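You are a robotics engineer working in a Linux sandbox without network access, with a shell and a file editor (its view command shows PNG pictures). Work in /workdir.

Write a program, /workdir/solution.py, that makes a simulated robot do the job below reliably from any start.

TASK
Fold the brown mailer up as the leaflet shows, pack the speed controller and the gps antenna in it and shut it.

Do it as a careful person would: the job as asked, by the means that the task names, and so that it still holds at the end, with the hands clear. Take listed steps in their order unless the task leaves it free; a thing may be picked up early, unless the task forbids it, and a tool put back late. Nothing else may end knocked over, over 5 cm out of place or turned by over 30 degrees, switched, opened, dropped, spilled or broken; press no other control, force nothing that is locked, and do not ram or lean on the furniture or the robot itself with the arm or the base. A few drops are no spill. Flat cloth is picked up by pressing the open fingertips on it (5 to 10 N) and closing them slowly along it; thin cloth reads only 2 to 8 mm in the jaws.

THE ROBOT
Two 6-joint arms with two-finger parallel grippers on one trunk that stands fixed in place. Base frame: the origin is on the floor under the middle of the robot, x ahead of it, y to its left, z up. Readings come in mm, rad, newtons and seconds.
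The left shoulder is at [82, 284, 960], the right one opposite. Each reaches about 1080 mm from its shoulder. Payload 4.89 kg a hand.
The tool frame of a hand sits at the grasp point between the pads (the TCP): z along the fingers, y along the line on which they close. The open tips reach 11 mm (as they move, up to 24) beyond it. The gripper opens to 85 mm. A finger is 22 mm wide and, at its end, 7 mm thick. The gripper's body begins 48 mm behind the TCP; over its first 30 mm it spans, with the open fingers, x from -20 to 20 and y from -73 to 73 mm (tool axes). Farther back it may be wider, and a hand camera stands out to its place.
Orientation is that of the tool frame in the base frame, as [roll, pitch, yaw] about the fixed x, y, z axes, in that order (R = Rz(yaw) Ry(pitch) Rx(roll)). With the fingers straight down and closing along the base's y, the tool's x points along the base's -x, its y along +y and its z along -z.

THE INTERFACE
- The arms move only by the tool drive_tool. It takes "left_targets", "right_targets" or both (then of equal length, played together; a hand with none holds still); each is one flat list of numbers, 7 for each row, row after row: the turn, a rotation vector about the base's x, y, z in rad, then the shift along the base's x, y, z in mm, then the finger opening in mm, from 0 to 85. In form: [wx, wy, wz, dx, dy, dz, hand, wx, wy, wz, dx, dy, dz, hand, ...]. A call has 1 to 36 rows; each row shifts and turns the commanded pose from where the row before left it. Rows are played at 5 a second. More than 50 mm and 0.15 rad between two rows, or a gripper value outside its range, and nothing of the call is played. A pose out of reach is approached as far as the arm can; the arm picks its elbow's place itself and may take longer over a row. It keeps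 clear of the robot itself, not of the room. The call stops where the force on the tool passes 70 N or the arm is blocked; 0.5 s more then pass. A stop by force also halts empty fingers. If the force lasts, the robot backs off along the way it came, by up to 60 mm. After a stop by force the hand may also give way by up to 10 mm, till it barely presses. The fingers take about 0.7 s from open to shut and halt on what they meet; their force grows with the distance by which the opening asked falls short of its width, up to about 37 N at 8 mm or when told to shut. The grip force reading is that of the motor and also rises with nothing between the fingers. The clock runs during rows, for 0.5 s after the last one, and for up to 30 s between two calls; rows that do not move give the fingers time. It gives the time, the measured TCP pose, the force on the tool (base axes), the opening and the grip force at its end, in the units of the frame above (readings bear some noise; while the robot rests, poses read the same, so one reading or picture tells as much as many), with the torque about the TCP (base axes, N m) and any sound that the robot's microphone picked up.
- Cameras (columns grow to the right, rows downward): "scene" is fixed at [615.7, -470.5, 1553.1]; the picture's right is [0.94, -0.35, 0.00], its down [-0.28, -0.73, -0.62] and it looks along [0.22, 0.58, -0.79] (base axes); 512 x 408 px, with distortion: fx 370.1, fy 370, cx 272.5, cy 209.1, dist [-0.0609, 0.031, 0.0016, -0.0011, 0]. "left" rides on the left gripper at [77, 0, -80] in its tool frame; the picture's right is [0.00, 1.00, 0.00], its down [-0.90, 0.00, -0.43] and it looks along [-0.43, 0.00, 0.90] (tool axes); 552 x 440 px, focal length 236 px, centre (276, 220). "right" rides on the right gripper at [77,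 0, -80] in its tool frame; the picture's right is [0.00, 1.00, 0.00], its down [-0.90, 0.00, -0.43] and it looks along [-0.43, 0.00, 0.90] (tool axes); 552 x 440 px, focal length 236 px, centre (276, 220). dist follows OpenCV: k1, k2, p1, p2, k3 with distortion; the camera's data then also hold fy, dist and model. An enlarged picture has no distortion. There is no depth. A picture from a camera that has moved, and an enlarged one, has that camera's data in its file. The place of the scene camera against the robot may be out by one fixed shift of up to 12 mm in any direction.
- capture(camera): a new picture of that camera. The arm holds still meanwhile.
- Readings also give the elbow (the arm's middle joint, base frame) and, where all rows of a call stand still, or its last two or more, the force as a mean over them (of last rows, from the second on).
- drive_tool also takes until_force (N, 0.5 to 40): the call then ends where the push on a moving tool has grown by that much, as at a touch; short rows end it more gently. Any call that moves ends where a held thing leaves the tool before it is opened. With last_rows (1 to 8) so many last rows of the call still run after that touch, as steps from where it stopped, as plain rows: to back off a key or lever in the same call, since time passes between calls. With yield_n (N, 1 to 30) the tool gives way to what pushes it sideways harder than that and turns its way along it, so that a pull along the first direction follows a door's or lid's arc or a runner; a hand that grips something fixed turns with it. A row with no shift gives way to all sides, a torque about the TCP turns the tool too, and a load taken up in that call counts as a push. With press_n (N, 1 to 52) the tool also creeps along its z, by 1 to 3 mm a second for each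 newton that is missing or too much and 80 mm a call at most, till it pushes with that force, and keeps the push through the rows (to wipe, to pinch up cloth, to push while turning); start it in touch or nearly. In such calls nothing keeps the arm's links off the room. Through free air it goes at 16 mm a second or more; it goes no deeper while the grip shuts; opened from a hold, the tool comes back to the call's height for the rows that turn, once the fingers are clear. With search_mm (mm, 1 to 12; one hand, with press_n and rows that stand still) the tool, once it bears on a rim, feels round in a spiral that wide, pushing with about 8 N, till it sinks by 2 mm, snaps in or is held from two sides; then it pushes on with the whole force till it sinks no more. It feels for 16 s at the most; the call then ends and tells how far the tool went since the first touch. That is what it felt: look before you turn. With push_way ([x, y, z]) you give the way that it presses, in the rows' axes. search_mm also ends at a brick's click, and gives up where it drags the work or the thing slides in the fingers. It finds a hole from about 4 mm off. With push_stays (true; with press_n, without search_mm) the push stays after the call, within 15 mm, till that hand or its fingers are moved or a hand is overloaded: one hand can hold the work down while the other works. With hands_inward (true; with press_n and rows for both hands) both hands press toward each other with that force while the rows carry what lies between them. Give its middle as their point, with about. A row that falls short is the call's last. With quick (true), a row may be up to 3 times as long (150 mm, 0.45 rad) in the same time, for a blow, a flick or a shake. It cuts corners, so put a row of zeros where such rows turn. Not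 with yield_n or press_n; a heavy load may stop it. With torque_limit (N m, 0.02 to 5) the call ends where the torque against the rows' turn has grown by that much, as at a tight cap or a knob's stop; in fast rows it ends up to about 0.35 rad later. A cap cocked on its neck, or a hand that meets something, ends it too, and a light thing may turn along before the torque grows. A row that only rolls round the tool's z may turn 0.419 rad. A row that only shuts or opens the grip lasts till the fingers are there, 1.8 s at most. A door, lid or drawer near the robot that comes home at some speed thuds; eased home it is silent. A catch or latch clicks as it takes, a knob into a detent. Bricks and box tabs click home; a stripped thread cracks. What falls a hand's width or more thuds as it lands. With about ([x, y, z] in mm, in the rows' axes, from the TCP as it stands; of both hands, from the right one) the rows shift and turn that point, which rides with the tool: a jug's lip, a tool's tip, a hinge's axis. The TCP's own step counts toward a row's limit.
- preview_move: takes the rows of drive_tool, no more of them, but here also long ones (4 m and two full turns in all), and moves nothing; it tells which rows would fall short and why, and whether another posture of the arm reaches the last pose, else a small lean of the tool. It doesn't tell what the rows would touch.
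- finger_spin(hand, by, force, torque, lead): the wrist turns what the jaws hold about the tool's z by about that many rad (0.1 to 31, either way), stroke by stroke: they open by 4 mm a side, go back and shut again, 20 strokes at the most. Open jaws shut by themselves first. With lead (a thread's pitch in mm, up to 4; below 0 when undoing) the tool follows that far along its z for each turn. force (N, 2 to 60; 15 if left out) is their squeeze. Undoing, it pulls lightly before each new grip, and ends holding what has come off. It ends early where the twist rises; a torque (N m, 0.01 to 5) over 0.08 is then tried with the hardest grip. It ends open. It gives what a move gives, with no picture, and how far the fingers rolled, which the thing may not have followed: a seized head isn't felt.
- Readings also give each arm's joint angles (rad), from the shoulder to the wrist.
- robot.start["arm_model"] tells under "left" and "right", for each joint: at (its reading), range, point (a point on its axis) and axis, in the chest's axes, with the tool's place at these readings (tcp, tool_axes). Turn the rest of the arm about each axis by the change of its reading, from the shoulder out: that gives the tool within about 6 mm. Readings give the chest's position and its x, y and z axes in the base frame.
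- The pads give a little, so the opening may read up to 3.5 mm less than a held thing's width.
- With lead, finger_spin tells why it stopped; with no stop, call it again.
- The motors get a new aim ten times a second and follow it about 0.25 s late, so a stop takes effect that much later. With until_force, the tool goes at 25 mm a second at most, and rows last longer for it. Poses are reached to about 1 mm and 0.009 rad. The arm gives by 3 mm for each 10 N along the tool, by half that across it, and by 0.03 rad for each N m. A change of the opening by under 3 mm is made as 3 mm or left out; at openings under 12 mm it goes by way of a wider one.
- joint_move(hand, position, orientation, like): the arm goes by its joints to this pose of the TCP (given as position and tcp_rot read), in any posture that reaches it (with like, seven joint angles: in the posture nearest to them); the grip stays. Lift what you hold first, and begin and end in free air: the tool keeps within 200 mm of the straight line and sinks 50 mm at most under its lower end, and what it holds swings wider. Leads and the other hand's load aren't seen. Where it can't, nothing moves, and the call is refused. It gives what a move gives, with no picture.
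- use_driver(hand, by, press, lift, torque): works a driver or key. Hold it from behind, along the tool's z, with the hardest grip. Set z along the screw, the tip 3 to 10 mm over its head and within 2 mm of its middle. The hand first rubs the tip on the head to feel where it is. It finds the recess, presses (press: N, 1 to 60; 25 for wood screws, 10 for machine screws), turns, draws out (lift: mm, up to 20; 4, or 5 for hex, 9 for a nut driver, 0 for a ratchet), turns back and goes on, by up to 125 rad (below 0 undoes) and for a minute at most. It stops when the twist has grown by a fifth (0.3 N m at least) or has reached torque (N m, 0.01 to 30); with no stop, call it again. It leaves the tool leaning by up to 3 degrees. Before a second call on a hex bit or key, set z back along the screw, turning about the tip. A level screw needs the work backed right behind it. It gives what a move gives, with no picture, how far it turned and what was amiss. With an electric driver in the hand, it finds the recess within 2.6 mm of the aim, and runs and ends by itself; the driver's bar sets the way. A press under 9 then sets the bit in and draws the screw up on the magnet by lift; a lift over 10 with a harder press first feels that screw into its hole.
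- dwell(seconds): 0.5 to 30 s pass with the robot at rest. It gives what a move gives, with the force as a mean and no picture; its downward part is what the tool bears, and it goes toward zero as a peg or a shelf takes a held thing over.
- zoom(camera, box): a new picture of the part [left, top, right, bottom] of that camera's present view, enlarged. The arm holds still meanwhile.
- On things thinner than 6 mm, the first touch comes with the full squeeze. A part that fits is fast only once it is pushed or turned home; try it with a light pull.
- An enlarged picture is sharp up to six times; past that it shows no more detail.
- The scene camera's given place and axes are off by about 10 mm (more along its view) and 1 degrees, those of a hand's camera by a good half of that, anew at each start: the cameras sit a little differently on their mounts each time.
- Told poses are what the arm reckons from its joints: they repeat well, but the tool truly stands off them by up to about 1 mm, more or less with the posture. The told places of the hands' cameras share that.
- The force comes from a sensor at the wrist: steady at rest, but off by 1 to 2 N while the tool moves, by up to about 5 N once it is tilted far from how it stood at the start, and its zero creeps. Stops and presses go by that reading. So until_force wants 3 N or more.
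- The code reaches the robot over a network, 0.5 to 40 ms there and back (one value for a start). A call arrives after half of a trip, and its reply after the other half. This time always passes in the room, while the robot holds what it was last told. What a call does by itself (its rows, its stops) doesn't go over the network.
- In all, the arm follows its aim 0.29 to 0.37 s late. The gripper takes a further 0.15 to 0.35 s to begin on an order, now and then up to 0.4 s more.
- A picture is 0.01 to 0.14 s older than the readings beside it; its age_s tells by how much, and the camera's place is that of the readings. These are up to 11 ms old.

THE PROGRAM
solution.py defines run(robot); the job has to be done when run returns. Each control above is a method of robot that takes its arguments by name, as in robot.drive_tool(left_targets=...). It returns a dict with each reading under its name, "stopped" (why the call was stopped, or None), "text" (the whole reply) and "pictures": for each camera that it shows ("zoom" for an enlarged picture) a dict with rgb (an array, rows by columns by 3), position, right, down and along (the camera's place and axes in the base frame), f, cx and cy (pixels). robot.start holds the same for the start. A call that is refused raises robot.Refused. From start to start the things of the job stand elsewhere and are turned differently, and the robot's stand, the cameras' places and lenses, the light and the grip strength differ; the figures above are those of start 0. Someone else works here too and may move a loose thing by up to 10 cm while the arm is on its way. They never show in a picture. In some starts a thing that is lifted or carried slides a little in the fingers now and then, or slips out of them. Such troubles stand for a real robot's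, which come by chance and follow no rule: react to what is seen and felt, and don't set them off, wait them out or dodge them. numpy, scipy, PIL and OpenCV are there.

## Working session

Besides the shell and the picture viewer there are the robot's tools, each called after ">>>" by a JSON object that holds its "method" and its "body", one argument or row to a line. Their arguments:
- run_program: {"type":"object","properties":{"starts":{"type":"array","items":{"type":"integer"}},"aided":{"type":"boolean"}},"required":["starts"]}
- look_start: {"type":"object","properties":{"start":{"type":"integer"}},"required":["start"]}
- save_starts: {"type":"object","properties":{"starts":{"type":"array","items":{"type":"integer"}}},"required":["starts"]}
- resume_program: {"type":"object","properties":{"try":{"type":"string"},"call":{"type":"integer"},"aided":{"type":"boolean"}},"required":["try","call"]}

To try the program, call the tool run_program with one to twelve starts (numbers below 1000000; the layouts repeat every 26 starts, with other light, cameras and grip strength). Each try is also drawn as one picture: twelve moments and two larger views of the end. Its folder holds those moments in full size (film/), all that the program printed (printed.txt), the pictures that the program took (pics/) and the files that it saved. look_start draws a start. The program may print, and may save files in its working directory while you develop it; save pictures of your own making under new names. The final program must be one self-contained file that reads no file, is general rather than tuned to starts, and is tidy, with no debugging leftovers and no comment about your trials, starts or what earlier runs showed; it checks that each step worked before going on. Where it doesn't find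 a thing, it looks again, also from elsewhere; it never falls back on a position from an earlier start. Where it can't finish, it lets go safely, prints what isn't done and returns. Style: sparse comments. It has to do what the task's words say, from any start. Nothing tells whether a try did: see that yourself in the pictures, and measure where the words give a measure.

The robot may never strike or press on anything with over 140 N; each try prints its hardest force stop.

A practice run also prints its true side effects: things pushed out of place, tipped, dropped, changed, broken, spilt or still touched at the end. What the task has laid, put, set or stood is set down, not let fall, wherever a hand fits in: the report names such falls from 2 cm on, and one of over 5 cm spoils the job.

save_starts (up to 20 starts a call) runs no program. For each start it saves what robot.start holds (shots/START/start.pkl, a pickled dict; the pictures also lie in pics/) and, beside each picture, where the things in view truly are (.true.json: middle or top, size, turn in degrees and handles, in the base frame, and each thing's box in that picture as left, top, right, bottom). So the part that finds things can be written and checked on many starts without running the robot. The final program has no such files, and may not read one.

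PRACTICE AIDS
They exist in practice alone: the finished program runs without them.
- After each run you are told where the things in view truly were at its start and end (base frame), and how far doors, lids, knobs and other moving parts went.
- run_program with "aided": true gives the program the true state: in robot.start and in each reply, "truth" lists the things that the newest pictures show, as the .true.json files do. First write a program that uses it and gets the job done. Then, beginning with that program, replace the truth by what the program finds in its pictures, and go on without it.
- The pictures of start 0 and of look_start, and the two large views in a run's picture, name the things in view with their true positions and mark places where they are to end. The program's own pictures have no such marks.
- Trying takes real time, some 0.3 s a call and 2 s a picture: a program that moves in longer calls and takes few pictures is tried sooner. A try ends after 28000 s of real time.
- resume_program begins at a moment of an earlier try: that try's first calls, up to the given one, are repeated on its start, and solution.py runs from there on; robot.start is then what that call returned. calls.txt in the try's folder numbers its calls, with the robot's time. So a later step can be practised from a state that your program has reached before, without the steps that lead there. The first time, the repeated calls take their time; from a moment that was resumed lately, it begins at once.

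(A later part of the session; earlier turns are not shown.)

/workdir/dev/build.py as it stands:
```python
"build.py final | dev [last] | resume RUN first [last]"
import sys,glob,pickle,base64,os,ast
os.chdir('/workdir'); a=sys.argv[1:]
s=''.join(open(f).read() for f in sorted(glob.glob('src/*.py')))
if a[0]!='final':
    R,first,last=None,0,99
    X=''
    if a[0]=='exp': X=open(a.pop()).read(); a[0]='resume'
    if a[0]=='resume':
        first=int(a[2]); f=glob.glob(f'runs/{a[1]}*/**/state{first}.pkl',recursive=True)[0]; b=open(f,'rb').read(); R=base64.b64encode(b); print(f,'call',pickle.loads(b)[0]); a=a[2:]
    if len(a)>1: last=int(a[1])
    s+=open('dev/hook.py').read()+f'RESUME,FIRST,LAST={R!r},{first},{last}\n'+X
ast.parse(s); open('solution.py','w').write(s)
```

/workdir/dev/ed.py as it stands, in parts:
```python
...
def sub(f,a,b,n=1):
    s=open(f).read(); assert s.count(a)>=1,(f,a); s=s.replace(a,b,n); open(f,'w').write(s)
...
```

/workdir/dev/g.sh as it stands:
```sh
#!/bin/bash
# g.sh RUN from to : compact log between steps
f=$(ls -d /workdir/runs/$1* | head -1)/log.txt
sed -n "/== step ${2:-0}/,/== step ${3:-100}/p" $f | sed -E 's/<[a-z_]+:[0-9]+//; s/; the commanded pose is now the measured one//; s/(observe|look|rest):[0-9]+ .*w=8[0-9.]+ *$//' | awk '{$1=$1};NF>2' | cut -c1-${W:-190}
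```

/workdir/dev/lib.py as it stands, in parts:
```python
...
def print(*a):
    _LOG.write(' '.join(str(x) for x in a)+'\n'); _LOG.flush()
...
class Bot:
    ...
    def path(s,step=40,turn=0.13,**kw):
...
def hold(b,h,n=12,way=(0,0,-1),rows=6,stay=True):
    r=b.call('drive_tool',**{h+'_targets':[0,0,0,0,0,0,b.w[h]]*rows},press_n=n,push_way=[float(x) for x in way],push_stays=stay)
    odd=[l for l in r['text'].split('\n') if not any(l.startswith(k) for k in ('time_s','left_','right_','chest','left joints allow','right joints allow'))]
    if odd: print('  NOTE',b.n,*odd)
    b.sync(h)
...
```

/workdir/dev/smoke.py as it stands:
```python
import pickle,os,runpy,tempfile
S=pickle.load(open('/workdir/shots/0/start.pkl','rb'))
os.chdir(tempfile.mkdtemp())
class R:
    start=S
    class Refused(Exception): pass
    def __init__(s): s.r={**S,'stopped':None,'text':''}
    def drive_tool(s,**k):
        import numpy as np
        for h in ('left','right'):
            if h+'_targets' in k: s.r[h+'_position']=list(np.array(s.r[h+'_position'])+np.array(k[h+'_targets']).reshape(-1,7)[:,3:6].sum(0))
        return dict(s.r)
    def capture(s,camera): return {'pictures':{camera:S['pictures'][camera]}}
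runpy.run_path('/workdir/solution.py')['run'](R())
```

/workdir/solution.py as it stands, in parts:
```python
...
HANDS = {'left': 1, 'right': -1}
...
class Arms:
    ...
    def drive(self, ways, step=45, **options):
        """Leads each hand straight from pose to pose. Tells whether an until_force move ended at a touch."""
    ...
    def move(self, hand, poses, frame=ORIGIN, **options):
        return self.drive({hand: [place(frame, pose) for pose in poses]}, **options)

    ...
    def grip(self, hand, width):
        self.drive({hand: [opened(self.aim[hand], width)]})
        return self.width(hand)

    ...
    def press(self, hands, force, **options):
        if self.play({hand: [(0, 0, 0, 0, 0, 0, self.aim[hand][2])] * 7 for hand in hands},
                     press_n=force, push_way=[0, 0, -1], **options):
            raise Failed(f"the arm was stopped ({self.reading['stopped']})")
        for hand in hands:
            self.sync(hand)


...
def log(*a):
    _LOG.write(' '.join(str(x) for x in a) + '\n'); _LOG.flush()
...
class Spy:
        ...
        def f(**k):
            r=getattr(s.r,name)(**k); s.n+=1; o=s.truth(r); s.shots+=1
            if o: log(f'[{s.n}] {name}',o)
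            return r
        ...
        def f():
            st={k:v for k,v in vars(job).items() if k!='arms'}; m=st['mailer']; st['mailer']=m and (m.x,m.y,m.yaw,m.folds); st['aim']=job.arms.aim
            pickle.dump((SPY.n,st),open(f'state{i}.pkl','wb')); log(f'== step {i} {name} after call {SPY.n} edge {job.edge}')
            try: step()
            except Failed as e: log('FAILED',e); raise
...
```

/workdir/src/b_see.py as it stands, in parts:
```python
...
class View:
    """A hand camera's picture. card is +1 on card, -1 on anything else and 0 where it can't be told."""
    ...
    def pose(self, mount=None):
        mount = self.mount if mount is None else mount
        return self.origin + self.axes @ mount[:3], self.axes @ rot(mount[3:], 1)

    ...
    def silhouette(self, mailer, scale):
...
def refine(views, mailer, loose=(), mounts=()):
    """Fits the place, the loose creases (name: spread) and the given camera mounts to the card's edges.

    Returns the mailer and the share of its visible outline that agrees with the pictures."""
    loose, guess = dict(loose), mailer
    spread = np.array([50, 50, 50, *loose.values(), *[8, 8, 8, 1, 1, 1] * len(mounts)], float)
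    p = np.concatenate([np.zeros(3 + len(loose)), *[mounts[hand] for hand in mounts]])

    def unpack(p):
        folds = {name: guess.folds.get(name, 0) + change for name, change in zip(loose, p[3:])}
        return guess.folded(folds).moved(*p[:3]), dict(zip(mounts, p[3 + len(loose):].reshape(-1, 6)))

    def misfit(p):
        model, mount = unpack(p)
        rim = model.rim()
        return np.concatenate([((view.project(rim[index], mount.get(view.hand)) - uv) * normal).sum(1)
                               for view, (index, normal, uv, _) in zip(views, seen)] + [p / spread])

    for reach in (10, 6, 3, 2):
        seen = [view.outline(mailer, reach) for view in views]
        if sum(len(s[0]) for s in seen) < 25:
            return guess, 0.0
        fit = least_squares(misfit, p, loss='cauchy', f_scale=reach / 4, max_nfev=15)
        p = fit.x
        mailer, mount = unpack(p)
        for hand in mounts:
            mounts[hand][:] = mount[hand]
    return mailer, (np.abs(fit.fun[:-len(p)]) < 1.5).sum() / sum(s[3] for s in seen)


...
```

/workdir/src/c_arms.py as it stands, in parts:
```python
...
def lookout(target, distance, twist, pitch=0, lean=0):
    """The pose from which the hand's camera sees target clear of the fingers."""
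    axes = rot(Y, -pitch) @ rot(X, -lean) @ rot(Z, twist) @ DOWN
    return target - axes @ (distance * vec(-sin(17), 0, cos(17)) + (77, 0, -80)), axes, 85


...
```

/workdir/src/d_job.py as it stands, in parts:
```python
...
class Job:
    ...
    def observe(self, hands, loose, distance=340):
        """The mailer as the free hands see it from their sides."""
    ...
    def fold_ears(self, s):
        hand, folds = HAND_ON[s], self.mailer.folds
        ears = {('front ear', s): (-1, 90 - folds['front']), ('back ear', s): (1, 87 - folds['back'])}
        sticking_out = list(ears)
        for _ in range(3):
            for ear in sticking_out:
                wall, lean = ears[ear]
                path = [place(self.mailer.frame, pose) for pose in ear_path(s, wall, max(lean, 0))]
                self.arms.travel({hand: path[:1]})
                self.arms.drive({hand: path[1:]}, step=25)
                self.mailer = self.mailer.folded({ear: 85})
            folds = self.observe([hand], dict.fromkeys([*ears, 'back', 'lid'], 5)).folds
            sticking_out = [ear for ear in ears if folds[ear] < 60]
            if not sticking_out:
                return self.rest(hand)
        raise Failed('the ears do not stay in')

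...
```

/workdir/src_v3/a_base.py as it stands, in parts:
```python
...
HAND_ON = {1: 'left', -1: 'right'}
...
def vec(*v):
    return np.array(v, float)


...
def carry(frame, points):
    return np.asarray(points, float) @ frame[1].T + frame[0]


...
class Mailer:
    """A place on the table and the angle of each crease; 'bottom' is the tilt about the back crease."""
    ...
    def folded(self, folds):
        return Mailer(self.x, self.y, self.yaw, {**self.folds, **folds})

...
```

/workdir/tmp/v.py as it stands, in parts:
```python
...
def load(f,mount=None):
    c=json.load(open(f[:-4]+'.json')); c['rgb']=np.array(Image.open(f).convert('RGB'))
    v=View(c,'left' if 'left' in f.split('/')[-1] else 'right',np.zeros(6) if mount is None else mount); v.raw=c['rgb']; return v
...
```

>>> {"method": "run_program", "body": {
  "starts": [2,4,7,8,9,10],
  "aided": true
}}

```text
start 2: the program ran to its end; ended at 431 s after 207 calls; force stops 0; side effects: none; picture: runs/047_start2/film.png
truly, at the start (base frame, mm): brown mailer middle [714.0, 17.0, 741.0], turned -112.0 degrees; speed controller middle [809.0, 299.0, 748.0], turned -167.0 degrees; brown mailer inside top [718.0, 15.0, 743.0], turned -112.0 degrees; gps antenna middle [800.0, -263.0, 748.0], turned -74.0 degrees; brown mailer right inner wall middle [648.0, -149.0, 741.0], turned to -0.0 degrees (shut 90.0, open 0.0); brown mailer right wall top middle [660.0, -119.0, 741.0], turned to -0.0 degrees (shut 90.0, open 0.0); brown mailer left inner wall middle [780.0, 182.0, 741.0], turned to -0.0 degrees (shut 90.0, open 0.0); brown mailer left front ear middle [678.0, 141.0, 741.0], turned to -0.0 degrees (shut 90.0, open 0.0); brown mailer right front ear middle [602.0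, -49.0, 741.0], turned to -0.0 degrees (shut 90.0, open 0.0); brown mailer left wall top middle [768.0, 152.0, 741.0], turned to -0.0 degrees (shut 90.0, open 0.0); brown mailer right outer wall middle [672.0, -88.0, 741.0], turned to -0.0 degrees (shut 90.0, open 0.0); brown mailer left outer wall middle [756.0, 122.0, 741.0], turned to -0.0 degrees (shut 90.0, open 0.0); brown mailer right back ear middle [750.0, -108.0, 741.0], turned to 0.0 degrees (shut 90.0, open 0.0); brown mailer front wall middle [639.0, 47.0, 741.0], turned to 0.0 degrees (shut 90.0, open 0.0); brown mailer left back ear middle [826.0, 82.0, 741.0], turned to 0.0 degrees (shut 90.0, open 0.0); brown mailer right lid wing middle [829.0, -130.0, 741.0], turned to 0.0 degrees (shut 90.0, open 0.0)
truly, at the end (base frame, mm): brown mailer right wall top middle [706.0, 77.0, 801.0], turned to 82.0 degrees (shut 90.0, open 0.0); brown mailer left wall top middle [715.0, -83.0, 801.0], turned to 82.0 degrees (shut 90.0, open 0.0); brown mailer right lid wing middle [705.0, 69.0, 778.0], turned to 89.2 degrees (shut 90.0, open 0.0); brown mailer left lid wing middle [713.0, -76.0, 778.0], turned to 89.0 degrees (shut 90.0, open 0.0); brown mailer right outer wall middle [706.0, 80.0, 771.0], turned to 89.6 degrees (shut 90.0, open 0.0); brown mailer right inner wall middle [706.0, 73.0, 773.0], turned to 97.2 degrees (shut 90.0, open 0.0); brown mailer left outer wall middle [715.0, -87.0, 771.0], turned to 89.6 degrees (shut 90.0, open 0.0); brown mailer left inner wall middle [715.0, -80.0, 773.0], turned to 97.2 degrees (shut 90.0, open 0.0); brown mailer lid middle [710.0, -3.0, 799.0], turned to 91.0 degrees (shut 90.0, open 0.0); brown mailer back wall middle [660.0, -6.0, 771.0], turned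 to 90.7 degrees (shut 90.0, open 0.0); brown mailer front wall middle [762.0, -1.0, 771.0], turned to 89.7 degrees (shut 90.0, open 0.0); leaflet middle [1110.0, -127.0, 873.0], turned -102.0 degrees
truly, parts that move: brown mailer right inner wall turns from 90 (shut) to 0 (open) degrees: -0 at the start, -0.4 to 110.3 on the way, 97.2 at the end; brown mailer right wall top turns from 90 (shut) to 0 (open) degrees: -0 at the start, -0.3 to 99.1 on the way, 82 at the end; brown mailer left inner wall turns from 90 (shut) to 0 (open) degrees: -0 at the start, -0 to 109.7 on the way, 97.2 at the end; brown mailer left front ear turns from 90 (shut) to 0 (open) degrees: -0 at the start, -0 to 90 on the way, 89.4 at the end; brown mailer right front ear turns from 90 (shut) to 0 (open) degrees: -0 at the start, -0 to 90 on the way, 89.4 at the end; brown mailer left wall top turns from 90 (shut) to 0 (open) degrees: -0 at the start, -0.2 to 98.2 on the way, 82 at the end; brown mailer right outer wall turns from 90 (shut) to 0 (open) degrees: -0 at the start, -1.8 to 90.4 on the way, 89.6 at the end; brown mailer left outer wall turns from 90 (shut) to 0 (open) degrees: -0 at the start, -0.8 to 90.4 on the way, 89.6 at the end
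The mailer is packed and shut.

start 4: the program ran to its end; ended at 561 s after 258 calls; force stops 0; side effects: none; picture: runs/047_start4/film.png
truly, at the start (base frame, mm): brown mailer middle [823.0, -182.0, 741.0], turned 52.0 degrees; speed controller middle [902.0, 217.0, 748.0], turned 162.0 degrees; brown mailer inside top [820.0, -179.0, 743.0], turned 52.0 degrees; gps antenna middle [968.0, -287.0, 748.0], turned 82.0 degrees; brown mailer left back ear middle [698.0, -214.0, 741.0], turned to 0.0 degrees (shut 90.0, open 0.0); brown mailer left lid wing middle [639.0, -158.0, 741.0], turned to 0.0 degrees (shut 90.0, open 0.0); brown mailer left inner wall middle [715.0, -323.0, 741.0], turned to -0.0 degrees (shut 90.0, open 0.0); brown mailer left wall top middle [734.0, -297.0, 741.0], turned to -0.0 degrees (shut 90.0, open 0.0); brown mailer left outer wall middle [754.0, -271.0, 741.0], turned to -0.0 degrees (shut 90.0, open 0.0); brown mailer lid middle [696.0, -84.0, 741.0], turned to -0.0 degrees (shut 90.0, open 0.0); brown mailer back wall middle [759.0, -132.0, 741.0], turned to -0.0 degrees (shut 90.0, open 0.0); brown mailer left front ear middle [824.0, -312.0, 741.0], turned to -0.0 degrees (shut 90.0, open 0.0); brown mailer tuck flap middle [636.0, -38.0, 741.0], turned to -0.0 degrees (shut 90.0, open 0.0)
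truly, at the end (base frame, mm): brown mailer left wall top middle [741.0, -81.0, 801.0], turned to 82.3 degrees (shut 90.0, open 0.0); brown mailer right wall top middle [737.0, 79.0, 801.0], turned to 83.4 degrees (shut 90.0, open 0.0); brown mailer left lid wing middle [740.0, -73.0, 777.0], turned to 89.0 degrees (shut 90.0, open 0.0); brown mailer right lid wing middle [736.0, 72.0, 777.0], turned to 89.0 degrees (shut 90.0, open 0.0); brown mailer left outer wall middle [741.0, -84.0, 771.0], turned to 89.6 degrees (shut 90.0, open 0.0); brown mailer left inner wall middle [741.0, -77.0, 773.0], turned to 97.0 degrees (shut 90.0, open 0.0); brown mailer right outer wall middle [737.0, 83.0, 771.0], turned to 89.6 degrees (shut 90.0, open 0.0); brown mailer right inner wall middle [737.0, 76.0, 773.0], turned to 95.8 degrees (shut 90.0, open 0.0); brown mailer lid middle [738.0, -1.0, 799.0], turned to 91.0 degrees (shut 90.0, open 0.0); brown mailer back wall middle [688.0, -2.0, 771.0], turned to 91.0 degrees (shut 90.0, open 0.0); brown mailer front wall middle [791.0, 1.0, 771.0], turned to 89.4 degrees (shut 90.0, open 0.0)
truly, parts that move: brown mailer left back ear turns from 90 (shut) to 0 (open) degrees: 0 at the start, 0 to 90 on the way, 89.5 at the end; brown mailer left lid wing turns from 90 (shut) to 0 (open) degrees: 0 at the start, -1.3 to 89 on the way, 89 at the end; brown mailer left inner wall turns from 90 (shut) to 0 (open) degrees: -0 at the start, -0 to 109.1 on the way, 97 at the end; brown mailer left wall top turns from 90 (shut) to 0 (open) degrees: -0 at the start, -0.2 to 99.1 on the way, 82.3 at the end; brown mailer left outer wall turns from 90 (shut) to 0 (open) degrees: -0 at the start, -0.7 to 90.4 on the way, 89.6 at the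 end; brown mailer lid turns from 90 (shut) to 0 (open) degrees: -0 at the start, -1.5 to 91 on the way, 91 at the end; brown mailer back wall turns from 90 (shut) to 0 (open) degrees: -0 at the start, -0.1 to 123.1 on the way, 91 at the end; brown mailer left front ear turns from 90 (shut) to 0 (open) degrees: -0 at the start, -0 to 90 on the way, 89.4 at the end
The mailer is packed and shut.

start 7: the program ran to its end; ended at 507 s after 237 calls; force stops 0; side effects: none; picture: runs/047_start7/film.png
truly, at the start (base frame, mm): brown mailer middle [794.0, -198.0, 741.0], turned -47.0 degrees; speed controller middle [818.0, 272.0, 748.0], turned -128.0 degrees; brown mailer inside top [797.0, -195.0, 743.0], turned -47.0 degrees; gps antenna middle [700.0, -369.0, 748.0], turned -157.0 degrees; brown mailer front wall middle [734.0, -252.0, 741.0], turned to 0.0 degrees (shut 90.0, open 0.0); brown mailer left inner wall middle [673.0, -67.0, 741.0], turned to -0.0 degrees (shut 90.0, open 0.0); brown mailer right front ear middle [804.0, -327.0, 741.0], turned to -0.0 degrees (shut 90.0, open 0.0); brown mailer left front ear middle [666.0, -176.0, 741.0], turned to -0.0 degrees (shut 90.0, open 0.0); brown mailer left wall top middle [695.0, -90.0, 741.0], turned to -0.0 degrees (shut 90.0, open 0.0); brown mailer left outer wall middle [717.0, -115.0, 741.0], turned to -0.0 degrees (shut 90.0, open 0.0); brown mailer right outer wall middle [870.0, -281.0, 741.0], turned to -0.0 degrees (shut 90.0, open 0.0); brown mailer left back ear middle [783.0, -68.0, 741.0], turned to 0.0 degrees (shut 90.0, open 0.0); brown mailer right wall top middle [892.0, -305.0, 741.0], turned to -0.0 degrees (shut 90.0, open 0.0); brown mailer right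 inner wall middle [914.0, -329.0, 741.0], turned to -0.0 degrees (shut 90.0, open 0.0)
truly, at the end (base frame, mm): brown mailer right wall top middle [706.0, 78.0, 801.0], turned to 82.5 degrees (shut 90.0, open 0.0); brown mailer left wall top middle [711.0, -82.0, 801.0], turned to 82.7 degrees (shut 90.0, open 0.0); brown mailer right lid wing middle [705.0, 70.0, 778.0], turned to 88.9 degrees (shut 90.0, open 0.0); brown mailer left lid wing middle [709.0, -74.0, 778.0], turned to 89.0 degrees (shut 90.0, open 0.0); brown mailer right outer wall middle [706.0, 82.0, 771.0], turned to 89.6 degrees (shut 90.0, open 0.0); brown mailer right inner wall middle [706.0, 75.0, 773.0], turned to 96.7 degrees (shut 90.0, open 0.0); brown mailer left outer wall middle [711.0, -85.0, 771.0], turned to 89.6 degrees (shut 90.0, open 0.0); brown mailer left inner wall middle [711.0, -78.0, 773.0], turned to 96.5 degrees (shut 90.0, open 0.0); brown mailer lid middle [708.0, -2.0, 799.0], turned to 90.6 degrees (shut 90.0, open 0.0); brown mailer back wall middle [657.0, -3.0, 771.0], turned to 90.9 degrees (shut 90.0, open 0.0); brown mailer front wall middle [760.0, 0.0, 771.0], turned to 89.5 degrees (shut 90.0, open 0.0)
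truly, parts that move: brown mailer front wall turns from 90 (shut) to 0 (open) degrees: 0 at the start, -0.9 to 118.2 on the way, 89.5 at the end; brown mailer left inner wall turns from 90 (shut) to 0 (open) degrees: -0 at the start, -0 to 108.4 on the way, 96.5 at the end; brown mailer right front ear turns from 90 (shut) to 0 (open) degrees: -0 at the start, -0 to 90 on the way, 89.4 at the end; brown mailer left front ear turns from 90 (shut) to 0 (open) degrees: -0 at the start, -0 to 90 on the way, 89.4 at the end; brown mailer left wall top turns from 90 (shut) to 0 (open) degrees: -0 at the start, -0.1 to 99.3 on the way, 82.7 at the end; brown mailer left outer wall turns from 90 (shut) to 0 (open) degrees: -0 at the start, -0.6 to 90.4 on the way, 89.6 at the end; brown mailer right outer wall turns from 90 (shut) to 0 (open) degrees: -0 at the start, -1.8 to 90.4 on the way, 89.6 at the end; brown mailer left back ear turns from 90 (shut) to 0 (open) degrees: 0 at the start, 0 to 90 on the way, 89.5 at the end
The mailer is packed and shut.

start 8: the program ran to its end; ended at 502 s after 227 calls; force stops 0; side effects: none; picture: runs/047_start8/film.png
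truly, at the start (base frame, mm): brown mailer middle [757.0, -19.0, 741.0], turned -62.0 degrees; speed controller middle [716.0, 254.0, 748.0], turned 28.0 degrees; brown mailer inside top [760.0, -17.0, 743.0], turned -62.0 degrees; gps antenna middle [719.0, -289.0, 748.0], turned -75.0 degrees; brown mailer left inner wall middle [672.0, 137.0, 741.0], turned to -0.0 degrees (shut 90.0, open 0.0); brown mailer left wall top middle [688.0, 109.0, 741.0], turned to -0.0 degrees (shut 90.0, open 0.0); brown mailer left outer wall middle [703.0, 80.0, 741.0], turned to -0.0 degrees (shut 90.0, open 0.0); brown mailer left front ear middle [638.0, 33.0, 741.0], turned to -0.0 degrees (shut 90.0, open 0.0); brown mailer left back ear middle [778.0, 109.0, 741.0], turned to 0.0 degrees (shut 90.0, open 0.0); brown mailer front wall middle [686.0, -57.0, 741.0], turned to 0.0 degrees (shut 90.0, open 0.0); brown mailer left lid wing middle [854.0, 139.0, 741.0], turned to 0.0 degrees (shut 90.0, open 0.0); brown mailer back wall middle [828.0, 19.0, 741.0], turned to -0.0 degrees (shut 90.0, open 0.0); brown mailer right front ear middle [735.0, -147.0, 741.0], turned to -0.0 degrees (shut 90.0, open 0.0); brown mailer lid middle [898.0, 57.0, 741.0], turned to -0.0 degrees (shut 90.0, open 0.0); brown mailer right outer wall middle [810.0, -119.0, 741.0], turned to -0.0 degrees (shut 90.0, open 0.0)
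truly, at the end (base frame, mm): brown mailer right wall top middle [708.0, 80.0, 801.0], turned to 81.8 degrees (shut 90.0, open 0.0); brown mailer left wall top middle [709.0, -81.0, 801.0], turned to 83.4 degrees (shut 90.0, open 0.0); brown mailer right lid wing middle [707.0, 71.0, 778.0], turned to 89.6 degrees (shut 90.0, open 0.0); brown mailer left lid wing middle [707.0, -73.0, 778.0], turned to 89.0 degrees (shut 90.0, open 0.0); brown mailer right outer wall middle [708.0, 83.0, 771.0], turned to 89.6 degrees (shut 90.0, open 0.0); brown mailer right inner wall middle [708.0, 76.0, 773.0], turned to 97.4 degrees (shut 90.0, open 0.0); brown mailer left outer wall middle [709.0, -84.0, 771.0], turned to 89.6 degrees (shut 90.0, open 0.0); brown mailer left inner wall middle [709.0, -77.0, 773.0], turned to 95.8 degrees (shut 90.0, open 0.0); brown mailer lid middle [708.0, -1.0, 799.0], turned to 91.0 degrees (shut 90.0, open 0.0); brown mailer back wall middle [657.0, -1.0, 771.0], turned to 90.6 degrees (shut 90.0, open 0.0); brown mailer front wall middle [760.0, 0.0, 771.0], turned to 89.2 degrees (shut 90.0, open 0.0)
truly, parts that move: brown mailer left inner wall turns from 90 (shut) to 0 (open) degrees: -0 at the start, -0 to 100.6 on the way, 95.8 at the end; brown mailer left wall top turns from 90 (shut) to 0 (open) degrees: -0 at the start, -0.1 to 98.3 on the way, 83.4 at the end; brown mailer left outer wall turns from 90 (shut) to 0 (open) degrees: -0 at the start, -0.9 to 90.4 on the way, 89.6 at the end; brown mailer left front ear turns from 90 (shut) to 0 (open) degrees: -0 at the start, -0 to 90 on the way, 89.4 at the end; brown mailer left back ear turns from 90 (shut) to 0 (open) degrees: 0 at the start, 0 to 90 on the way, 89.5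 at the end; brown mailer front wall turns from 90 (shut) to 0 (open) degrees: 0 at the start, -0.4 to 118.5 on the way, 89.2 at the end; brown mailer left lid wing turns from 90 (shut) to 0 (open) degrees: 0 at the start, -1.4 to 89 on the way, 89 at the end; brown mailer back wall turns from 90 (shut) to 0 (open) degrees: -0 at the start, -0.1 to 122.8 on the way, 90.6 at the end
The mailer is packed and shut.

start 9: the program ran to its end; ended at 462 s after 221 calls; force stops 0; side effects: none; picture: runs/047_start9/film.png
truly, at the start (base frame, mm): brown mailer middle [777.0, -2.0, 741.0], turned -108.0 degrees; speed controller middle [757.0, 303.0, 748.0], turned 16.0 degrees; brown mailer inside top [781.0, -3.0, 743.0], turned -108.0 degrees; gps antenna middle [809.0, -270.0, 748.0], turned 59.0 degrees; brown mailer left front ear middle [732.0, 120.0, 741.0], turned to -0.0 degrees (shut 90.0, open 0.0); brown mailer right inner wall middle [723.0, -171.0, 741.0], turned to -0.0 degrees (shut 90.0, open 0.0); brown mailer front wall middle [700.0, 23.0, 741.0], turned to 0.0 degrees (shut 90.0, open 0.0); brown mailer right wall top middle [733.0, -141.0, 741.0], turned to -0.0 degrees (shut 90.0, open 0.0); brown mailer left wall top middle [821.0, 137.0, 741.0], turned to -0.0 degrees (shut 90.0, open 0.0); brown mailer left outer wall middle [811.0, 106.0, 741.0], turned to -0.0 degrees (shut 90.0, open 0.0); brown mailer left inner wall middle [831.0, 167.0, 741.0], turned to -0.0 degrees (shut 90.0, open 0.0); brown mailer right outer wall middle [743.0, -110.0, 741.0], turned to -0.0 degrees (shut 90.0, open 0.0); brown mailer right front ear middle [670.0, -75.0, 741.0], turned to -0.0 degrees (shut 90.0, open 0.0); brown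 mailer right back ear middle [822.0, -124.0, 741.0], turned to 0.0 degrees (shut 90.0, open 0.0); brown mailer left back ear middle [884.0, 71.0, 741.0], turned to 0.0 degrees (shut 90.0, open 0.0); brown mailer right lid wing middle [902.0, -140.0, 741.0], turned to 0.0 degrees (shut 90.0, open 0.0)
truly, at the end (base frame, mm): brown mailer right wall top middle [709.0, 78.0, 801.0], turned to 81.7 degrees (shut 90.0, open 0.0); brown mailer left wall top middle [715.0, -82.0, 801.0], turned to 83.8 degrees (shut 90.0, open 0.0); brown mailer left lid wing middle [713.0, -74.0, 777.0], turned to 89.0 degrees (shut 90.0, open 0.0); brown mailer right lid wing middle [708.0, 70.0, 777.0], turned to 89.0 degrees (shut 90.0, open 0.0); brown mailer right outer wall middle [709.0, 81.0, 771.0], turned to 89.6 degrees (shut 90.0, open 0.0); brown mailer left outer wall middle [715.0, -85.0, 771.0], turned to 89.6 degrees (shut 90.0, open 0.0); brown mailer right inner wall middle [709.0, 74.0, 773.0], turned to 97.5 degrees (shut 90.0, open 0.0); brown mailer left inner wall middle [714.0, -78.0, 773.0], turned to 95.5 degrees (shut 90.0, open 0.0); brown mailer lid middle [711.0, -2.0, 799.0], turned to 91.2 degrees (shut 90.0, open 0.0); brown mailer back wall middle [661.0, -4.0, 771.0], turned to 91.0 degrees (shut 90.0, open 0.0); brown mailer front wall middle [763.0, 0.0, 771.0], turned to 89.4 degrees (shut 90.0, open 0.0)
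truly, parts that move: brown mailer left front ear turns from 90 (shut) to 0 (open) degrees: -0 at the start, -0 to 89.8 on the way, 89.4 at the end; brown mailer right inner wall turns from 90 (shut) to 0 (open) degrees: -0 at the start, -0 to 110.7 on the way, 97.5 at the end; brown mailer front wall turns from 90 (shut) to 0 (open) degrees: 0 at the start, -0.5 to 118.1 on the way, 89.4 at the end; brown mailer right wall top turns from 90 (shut) to 0 (open) degrees: -0 at the start, -0.1 to 99.2 on the way, 81.7 at the end; brown mailer left wall top turns from 90 (shut) to 0 (open) degrees: -0 at the start, -0.3 to 98.8 on the way, 83.8 at the end; brown mailer left outer wall turns from 90 (shut) to 0 (open) degrees: -0 at the start, -0.5 to 90.3 on the way, 89.6 at the end; brown mailer left inner wall turns from 90 (shut) to 0 (open) degrees: -0 at the start, -0 to 101.4 on the way, 95.5 at the end; brown mailer right outer wall turns from 90 (shut) to 0 (open) degrees: -0 at the start, -1.8 to 90.4 on the way, 89.6 at the end
The mailer is packed and shut.

start 10: the program ran to its end; ended at 485 s after 221 calls; force stops 0; side effects: none; picture: runs/047_start10/film.png
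truly, at the start (base frame, mm): brown mailer middle [771.0, -42.0, 741.0], turned -28.0 degrees; speed controller middle [726.0, 342.0, 748.0], turned -112.0 degrees; brown mailer inside top [773.0, -38.0, 743.0], turned -28.0 degrees; gps antenna middle [692.0, -204.0, 748.0], turned 158.0 degrees; brown mailer left front ear middle [643.0, -65.0, 741.0], turned to -0.0 degrees (shut 90.0, open 0.0); brown mailer front wall middle [733.0, -113.0, 741.0], turned to 0.0 degrees (shut 90.0, open 0.0); brown mailer left inner wall middle [613.0, 40.0, 741.0], turned to -0.0 degrees (shut 90.0, open 0.0); brown mailer right front ear middle [825.0, -160.0, 741.0], turned to -0.0 degrees (shut 90.0, open 0.0); brown mailer left wall top middle [641.0, 26.0, 741.0], turned to -0.0 degrees (shut 90.0, open 0.0); brown mailer left back ear middle [717.0, 76.0, 741.0], turned to 0.0 degrees (shut 90.0, open 0.0); brown mailer left outer wall middle [671.0, 10.0, 741.0], turned to -0.0 degrees (shut 90.0, open 0.0); brown mailer left lid wing middle [762.0, 144.0, 741.0], turned to 0.0 degrees (shut 90.0, open 0.0)
truly, at the end (base frame, mm): brown mailer right wall top middle [710.0, 77.0, 801.0], turned to 83.3 degrees (shut 90.0, open 0.0); brown mailer left wall top middle [716.0, -84.0, 801.0], turned to 82.8 degrees (shut 90.0, open 0.0); brown mailer right lid wing middle [709.0, 69.0, 778.0], turned to 89.0 degrees (shut 90.0, open 0.0); brown mailer left lid wing middle [714.0, -76.0, 778.0], turned to 89.0 degrees (shut 90.0, open 0.0); brown mailer right outer wall middle [709.0, 80.0, 771.0], turned to 89.6 degrees (shut 90.0, open 0.0); brown mailer left outer wall middle [716.0, -87.0, 771.0], turned to 89.6 degrees (shut 90.0, open 0.0); brown mailer right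 inner wall middle [710.0, 73.0, 773.0], turned to 95.9 degrees (shut 90.0, open 0.0); brown mailer left inner wall middle [716.0, -80.0, 773.0], turned to 96.5 degrees (shut 90.0, open 0.0); brown mailer lid middle [712.0, -3.0, 799.0], turned to 90.8 degrees (shut 90.0, open 0.0); brown mailer back wall middle [662.0, -5.0, 771.0], turned to 90.9 degrees (shut 90.0, open 0.0); brown mailer front wall middle [764.0, -1.0, 771.0], turned to 89.4 degrees (shut 90.0, open 0.0)
truly, parts that move: brown mailer left front ear turns from 90 (shut) to 0 (open) degrees: -0 at the start, -0 to 90 on the way, 89.4 at the end; brown mailer front wall turns from 90 (shut) to 0 (open) degrees: 0 at the start, -0.9 to 117.7 on the way, 89.4 at the end; brown mailer left inner wall turns from 90 (shut) to 0 (open) degrees: -0 at the start, -0 to 109.4 on the way, 96.5 at the end; brown mailer right front ear turns from 90 (shut) to 0 (open) degrees: -0 at the start, -0 to 90 on the way, 89.4 at the end; brown mailer left wall top turns from 90 (shut) to 0 (open) degrees: -0 at the start, -0.1 to 99.2 on the way, 82.8 at the end; brown mailer left back ear turns from 90 (shut) to 0 (open) degrees: 0 at the start, 0 to 90 on the way, 89.5 at the end; brown mailer left outer wall turns from 90 (shut) to 0 (open) degrees: -0 at the start, -0.3 to 90.4 on the way, 89.6 at the end; brown mailer left lid wing turns from 90 (shut) to 0 (open) degrees: 0 at the start, -1.4 to 89 on the way, 89 at the end
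The mailer is packed and shut.
```

```bash
cd /workdir && cp src/* src_v3/ && cat > dev/sum.py <<'E'
import sys,glob,re,collections
for d in sorted(glob.glob(f'/workdir/runs/{sys.argv[1]}*'),key=lambda d:int(d.split('start')[1])):
    try: L=open(d+'/log.txt').read().split('\n')
    except Exception: continue
    src=open(d+'/solution.py').read().split('\n')
    def n(txt):
        ls=[i+1 for i,l in enumerate(src) if txt in l]
        return sum(1 for l in L if any(re.match(r'\[\d+\] \d+s \w+:%d\b'%k,l) for k in ls) and 'left the tool' not in l)
    best=collections.defaultdict(float)
    err=0
    for l in L:
        m=re.search(r'SEE\[(\d+)\] \S+<(\w+):.* a=([\d.]+)',l)
        if m: best[m[1],m[2]]=max(best[m[1],m[2]],float(m[3]))
    low=[f'{k[1]}@{k[0]}={v:.2f}' for k,v in best.items() if v<.73 and k[1]!='survey']
    F=max(((sum(float(x)**2 for x in f.split())**.5),l.split()[2].split('<')[0]) for l in L for f in re.findall(r'F=\[([^\]]*)\]',l))
    print(d.split('/')[-1],'drags',n('self.arms.press(HANDS, 10)'),'scoops',n('caught = 1.5'),'back',n("arms.move('left', hold[1:], frame)")-n("arms.press(['left'], 6"),'ears',n('self.arms.drive({hand: path[1:]}, step=25)'),'latch',n('arms.grip(hand, 6)'),'picks',n('arms.grip(hand, width - 12)'),'sets',n('arms.grip(hand, width + spare)'),'sweeps',n('arms.grip(holder, pinch[2])'),'shuts',n("arms.press(['left'], 6"),'F %.0f %s'%F,low,[l for l in L if 'FAILED' in l])
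E
python3 dev/sum.py 047
```

```text
047_start2 drags 1 scoops 1 back 1 ears 4 latch 4 picks 3 sets 3 sweeps 3 shuts 1 F 19 press_tabs_home:1006 [] []
047_start4 drags 4 scoops 1 back 1 ears 6 latch 3 picks 5 sets 4 sweeps 3 shuts 1 F 20 press_tabs_home:1006 [] []
047_start7 drags 2 scoops 1 back 1 ears 4 latch 4 picks 5 sets 5 sweeps 3 shuts 1 F 20 press_tabs_home:1006 [] []
047_start8 drags 3 scoops 1 back 1 ears 4 latch 3 picks 4 sets 4 sweeps 3 shuts 1 F 21 press_tabs_home:1006 [] []
047_start9 drags 2 scoops 1 back 1 ears 4 latch 3 picks 4 sets 4 sweeps 3 shuts 1 F 20 press_tabs_home:1006 [] []
047_start10 drags 3 scoops 1 back 1 ears 5 latch 3 picks 3 sets 3 sweeps 3 shuts 1 F 22 press_tabs_home:1006 [] []
```

View /workdir/runs/047_start4/film.png

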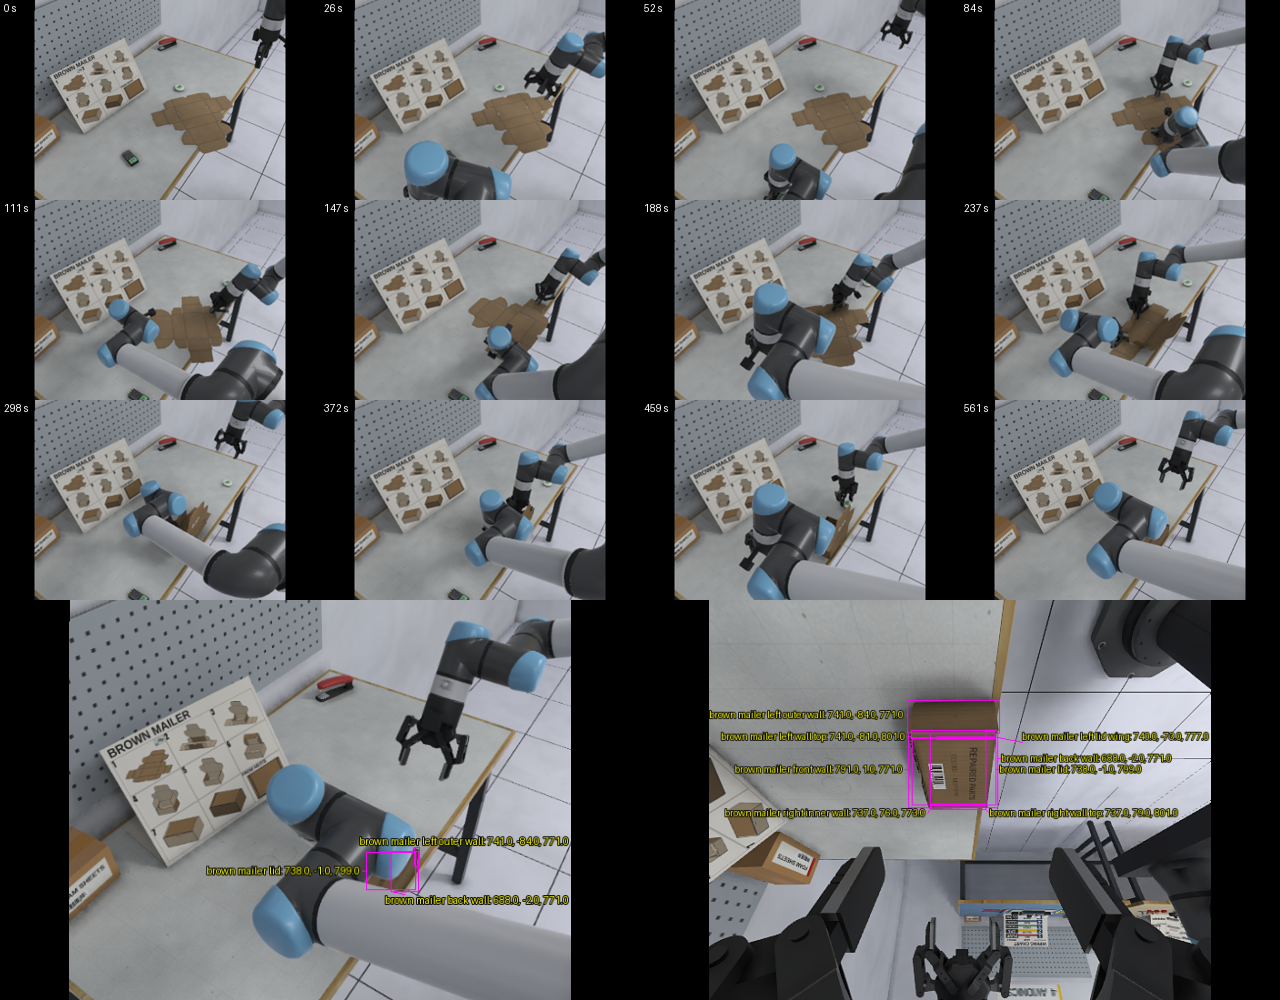

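```bash
cd /workdir && for s in 4 10; do grep "fold_ears" runs/047_start$s/log.txt | sed -E 's/<[a-z_]+:[0-9]+//; s/lF=\[[^]]*\]//; s/rF=\[[^]]*\]//' | awk '{$1=$1};NF>4' | cut -c1-210; echo; done; W=150 dev/g.sh 047_start4 5 6 | grep -v "SEE" | grep -E "spe|gps|!!"
```

```text
[97] 226s fold_ears:933 w=0.0 M(801 -22 742 y90 t0)
[98] 230s fold_ears:934 w=0.0 rfe=85
[100] 237s fold_ears:934 w=0.0 rbe=78 BW=50
SEE[102] observe:689 1 799.5 -24.3 y90.1 a=0.83 {('front ear', 1): 26, ('back ear', 1): 86, 'back': 50, 'lid': -1} err [-1.5 -2.3 0.1]
[104] 246s fold_ears:934 w=0.0 rfe=87
SEE[106] observe:689 1 799.2 -24.4 y90.0 a=0.81 {('front ear', 1): 23, ('back ear', 1): 86, 'back': 50, 'lid': -1} err [-1.8 -2.4 -0. ]
SEE[110] observe:689 1 799.1 -24.5 y89.9 a=0.83 {('front ear', 1): 85, ('back ear', 1): 86, 'back': 50, 'lid': 0} err [-1.9 -2.5 -0.1]
[127] 301s fold_ears:933 w=0.0 M(774 1 742 y92 t1)
[128] 306s fold_ears:934 w=0.0 M(774 0 742 y91 t1) lfe=80
[130] 311s fold_ears:934 w=0.0 lbe=86
[131] 314s observe:687 w=85.2 M(774 0 742 y92 t1)
SEE[132] observe:689 1 773.1 1.1 y91.3 a=0.85 {('front ear', -1): 85, ('back ear', -1): 85, 'back': 86, 'lid': 2} err [-0.9 1.1 -0.7]

[79] 184s fold_ears:934 w=0.0 M(772 -24 741 y90 t0) rfe=85
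[80] 185s fold_ears:933 w=0.0 M(772 -24 742 y90 t0)
[81] 189s fold_ears:934 w=0.0 M(772 -24 741 y91 t0) rbe=78 BW=49
[82] 192s observe:687 w=85.3 M(772 -23 742 y90 t0)
SEE[83] observe:689 1 770.0 -25.9 y90.2 a=0.86 {('front ear', 1): 37, ('back ear', 1): 87, 'back': 50, 'lid': 0} err [-2. -2.9 0.2]
[84] 194s fold_ears:933 w=0.0 M(772 -23 741 y90 t0)
[85] 199s fold_ears:934 w=0.0 M(772 -23 742 y90 t0) rfe=87
SEE[87] observe:689 1 770.3 -25.6 y90.2 a=0.91 {('front ear', 1): 85, ('back ear', 1): 86, 'back': 50, 'lid': 0} err [-1.7 -2.6 0.2]
[104] 246s fold_ears:933 w=0.0 M(715 -1 741 y92 t0)
[105] 250s fold_ears:934 w=0.0 M(714 -1 741 y91 t0) lfe=80
[107] 256s fold_ears:934 w=0.0 M(713 0 741 y91 t0) rwt=81 lbe=86
SEE[109] observe:689 1 713.0 0.3 y90.9 a=0.90 {('front ear', -1): 85, ('back ear', -1): 85, 'back': 87, 'lid': 1} err [-0. 0.3 -0.1]
[110] 262s rest:638 w=85.3 M(714 0 741 y91 t0)

ITEM[165] {'spe': array([-0.8, -0.6])}
[169] 393s pick:750 lF=[1 0 0] w=38.1 spe[764, 340, 768]
[170] 398s lay_in:1037 lF=[ 1 0 -1] w=38.1 spe[762, 238, 768]
ITEM[174] {'spe': array([-0.4, -0.8])}
[175] 404s lay_in:1044 lF=[1 0 0] w=38.1 spe[739, 35, 823]
[176] 408s set_down:760 lF=[0 0 1] w=38.1 spe[740, 36, 755] !! TOUCH
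[177] 409s set_down:763 lF=[ 0 -1 1] w=45.3 spe[739, 35, 751]
ITEM[180] {'spe': array([-1., 0.])}
ITEM[184] {'gps': array([-0.9, -0.3])}
[188] 427s pick:750 rF=[ 1 -1 -1] w=51.6 gps[764, -470, 767]
[189] 431s lay_in:1037 rF=[1 0 0] w=39.9 gps[768, -360, 748] !! stopped in row 14 (right hand): the held thing left the tool
ITEM[195] {'spe': array([1. , 1.6])}
ITEM[197] {'gps': array([ 0.4, -0.1])}
ITEM[200] {'gps': array([-0.1, -0.4])}
[204] 454s pick:750 rF=[ 0 -1 -1] w=51.9 gps[768, -360, 768]
[205] 459s lay_in:1037 rF=[ 0 0 -1] w=51.6 gps[775, -234, 768]
ITEM[209] {'gps': array([ 0.2, -0.1])}
[210] 466s lay_in:1044 rF=[0 0 0] w=51.6 gps[748, -34, 825]
[211] 470s set_down:760 rF=[0 0 1] w=51.6 gps[748, -34, 756] !! TOUCH
[212] 471s set_down:763 rF=[0 0 0] w=59.1 M(743 0 741 y92 t0) gps[747, -34, 751]
ITEM[215] {'gps': array([-0.9, -0.9]), 'spe': array([-2.2, -1.8])}
```

```bash
cd /workdir && cat > tmp/t4.py <<'E'
exec(open('tmp/v.py').read()); exec(open('src/c_arms.py').read())
def cam(pose,hand):
    A=pose[1]; pic=dict(position=pose[0]+A@vec(77,0,-80),right=A@vec(0,1,0),down=A@vec(-.9,0,-.43),along=A@vec(-.43,0,.9),f=236,cx=276,cy=220,rgb=np.random.rand(440,552,3)*255)
    return View(pic,hand,np.zeros(6))
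for s,m in ((1,Mailer(772,-20,90,{'front':85,'back':50,('front ear',1):85,('back ear',1):85})),(-1,Mailer(713,0,90,{'front':88,'back':87,('front ear',1):90,('back ear',1):90,('outer',1):90,('top',1):81,('inner',1):99,('front ear',-1):85,('back ear',-1):85}))):
  for lean in (30,10):
    for pitch in (-20,-12,0,9,18,25,32):
        hand=HAND_ON[s]; v=cam(lookout(carry(m.frame,(0,10,40)),340,-90*s,pitch,lean*s),hand)
        base=v.silhouette(m,1).astype(int)
        print(s,lean,pitch,[[int((v.silhouette(m.folded({(e,s):a}),1)-base).sum()) for a in (0,30,50)] for e in ('front ear','back ear')])
E
python3 tmp/t4.py
```

```text
1 30 -20 [[82, 0, 0], [1625, 836, 219]]
1 30 -12 [[346, 0, 0], [1590, 755, 147]]
1 30 0 [[683, 6, 6], [1498, 582, 23]]
1 30 9 [[897, 101, 14], [1382, 418, 10]]
1 30 18 [[1053, 225, 12], [1212, 243, 17]]
1 30 25 [[1154, 345, 13], [1059, 110, 3]]
1 30 32 [[1256, 461, 24], [852, 5, 10]]
1 10 -20 [[23, 0, 0], [1391, 1007, 599]]
1 10 -12 [[221, 2, 0], [1376, 944, 534]]
1 10 0 [[534, 95, 9], [1312, 799, 405]]
1 10 9 [[724, 216, 68], [1226, 652, 284]]
1 10 18 [[873, 375, 130], [1080, 463, 156]]
1 10 25 [[959, 480, 203], [915, 298, 77]]
1 10 32 [[1036, 591, 282], [718, 144, 13]]
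-1 30 -20 [[25, 0, 0], [938, 140, 0]]
-1 30 -12 [[235, 0, 0], [766, 23, 0]]
-1 30 0 [[578, 0, 0], [461, 0, 0]]
-1 30 9 [[801, 40, 9], [192, 0, 0]]
-1 30 18 [[971, 174, 14], [23, 0, 0]]
-1 30 25 [[1091, 273, 7], [2, 0, 0]]
-1 30 32 [[1202, 390, 14], [0, 0, 0]]
-1 10 -20 [[18, 0, 0], [801, 299, 100]]
-1 10 -12 [[110, 1, 0], [654, 172, 48]]
-1 10 0 [[432, 52, 4], [349, 28, 4]]
-1 10 9 [[638, 156, 34], [46, 0, 0]]
-1 10 18 [[804, 311, 109], [17, 0, 0]]
-1 10 25 [[896, 412, 154], [2, 0, 0]]
-1 10 32 [[982, 531, 228], [0, 0, 0]]
```

```bash
cd /workdir && python3 - <<'E'
exec(open('dev/ed.py').read())
sub(B,"    loose, guess = dict(loose), mailer\n","    loose, guess = {name: spread for name, spread in dict(loose).items() if spread}, mailer\n")
sub(D,"self.observe([hand], dict.fromkeys([*ears, 'back', 'lid'], 5)).folds","self.observe([hand], {**dict.fromkeys(ears, 0), 'front': 3, 'back': 5, 'lid': 5}).folds")
E
cat > tmp/rp.py <<'E'
exec(open('tmp/v.py').read()); exec(open('src/c_arms.py').read()); exec(open('src/d_job.py').read())
def fits(run):
    pics=[f for f in sorted(glob.glob(f'{run}/pics/*.png')) if '/000_' not in f]
    seen=set()
    for ks,g,loose,mo,T,where in pickle.load(open(run+'/fits.pkl','rb')):
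        if tuple(ks) in seen: continue
        seen.add(tuple(ks))
        yield (lambda ks=ks,mo=mo:[load(pics[k],mo['left' if 'left' in pics[k].split('/')[-1] else 'right']) for k in ks]),Mailer(*g),loose,T,where
def obs(views,guess,loose):
    j=Job.__new__(Job); j.mailer=guess; j.look=lambda p:views; return j.observe(['left'],loose)
E
cat > tmp/t5.py <<'E'
exec(open('tmp/rp.py').read())
for run in sorted(glob.glob('runs/047*')):
    o=[]
    for V,g,loose,T,w in fits(run):
        if 'fold_ears' in w or ('follow' in w and 'back' in loose):
            s=-1 if ('front ear',-1) in loose else 1; ears=[('front ear',s),('back ear',s)]
            m=obs(V(),g.folded(dict.fromkeys(ears,85)),{**dict.fromkeys(ears,0),'front':3,'back':5,'lid':5})
            o.append(('OUT' if 'follow' in w else s,[round(m.folds[e]) for e in ears]))
    print(run,o)
E
python3 tmp/t5.py
```

```text
runs/047_start10 [('OUT', [0, 15]), (1, [85, 85]), (1, [85, 85]), (-1, [85, 85])]
runs/047_start2 [('OUT', [0, 0]), (1, [85, 85]), (-1, [85, 85])]
runs/047_start4 [('OUT', [0, 15]), (1, [85, 85]), (1, [85, 85]), (1, [85, 85]), (-1, [85, 85])]
runs/047_start7 [('OUT', [0, 15]), (1, [85, 85]), (-1, [85, 85])]
runs/047_start8 [('OUT', [0, 15]), (1, [85, 85]), (-1, [85, 85])]
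runs/047_start9 [('OUT', [85, 15]), (1, [85, 85]), (-1, [85, 85])]
```

```bash
cd /workdir && python3 dev/build.py dev && python3 dev/smoke.py 2>&1 | tail -1 | cut -c1-80
```

```text
Stopped: the speed controller could not be picked up. Not done: fold the front w
```

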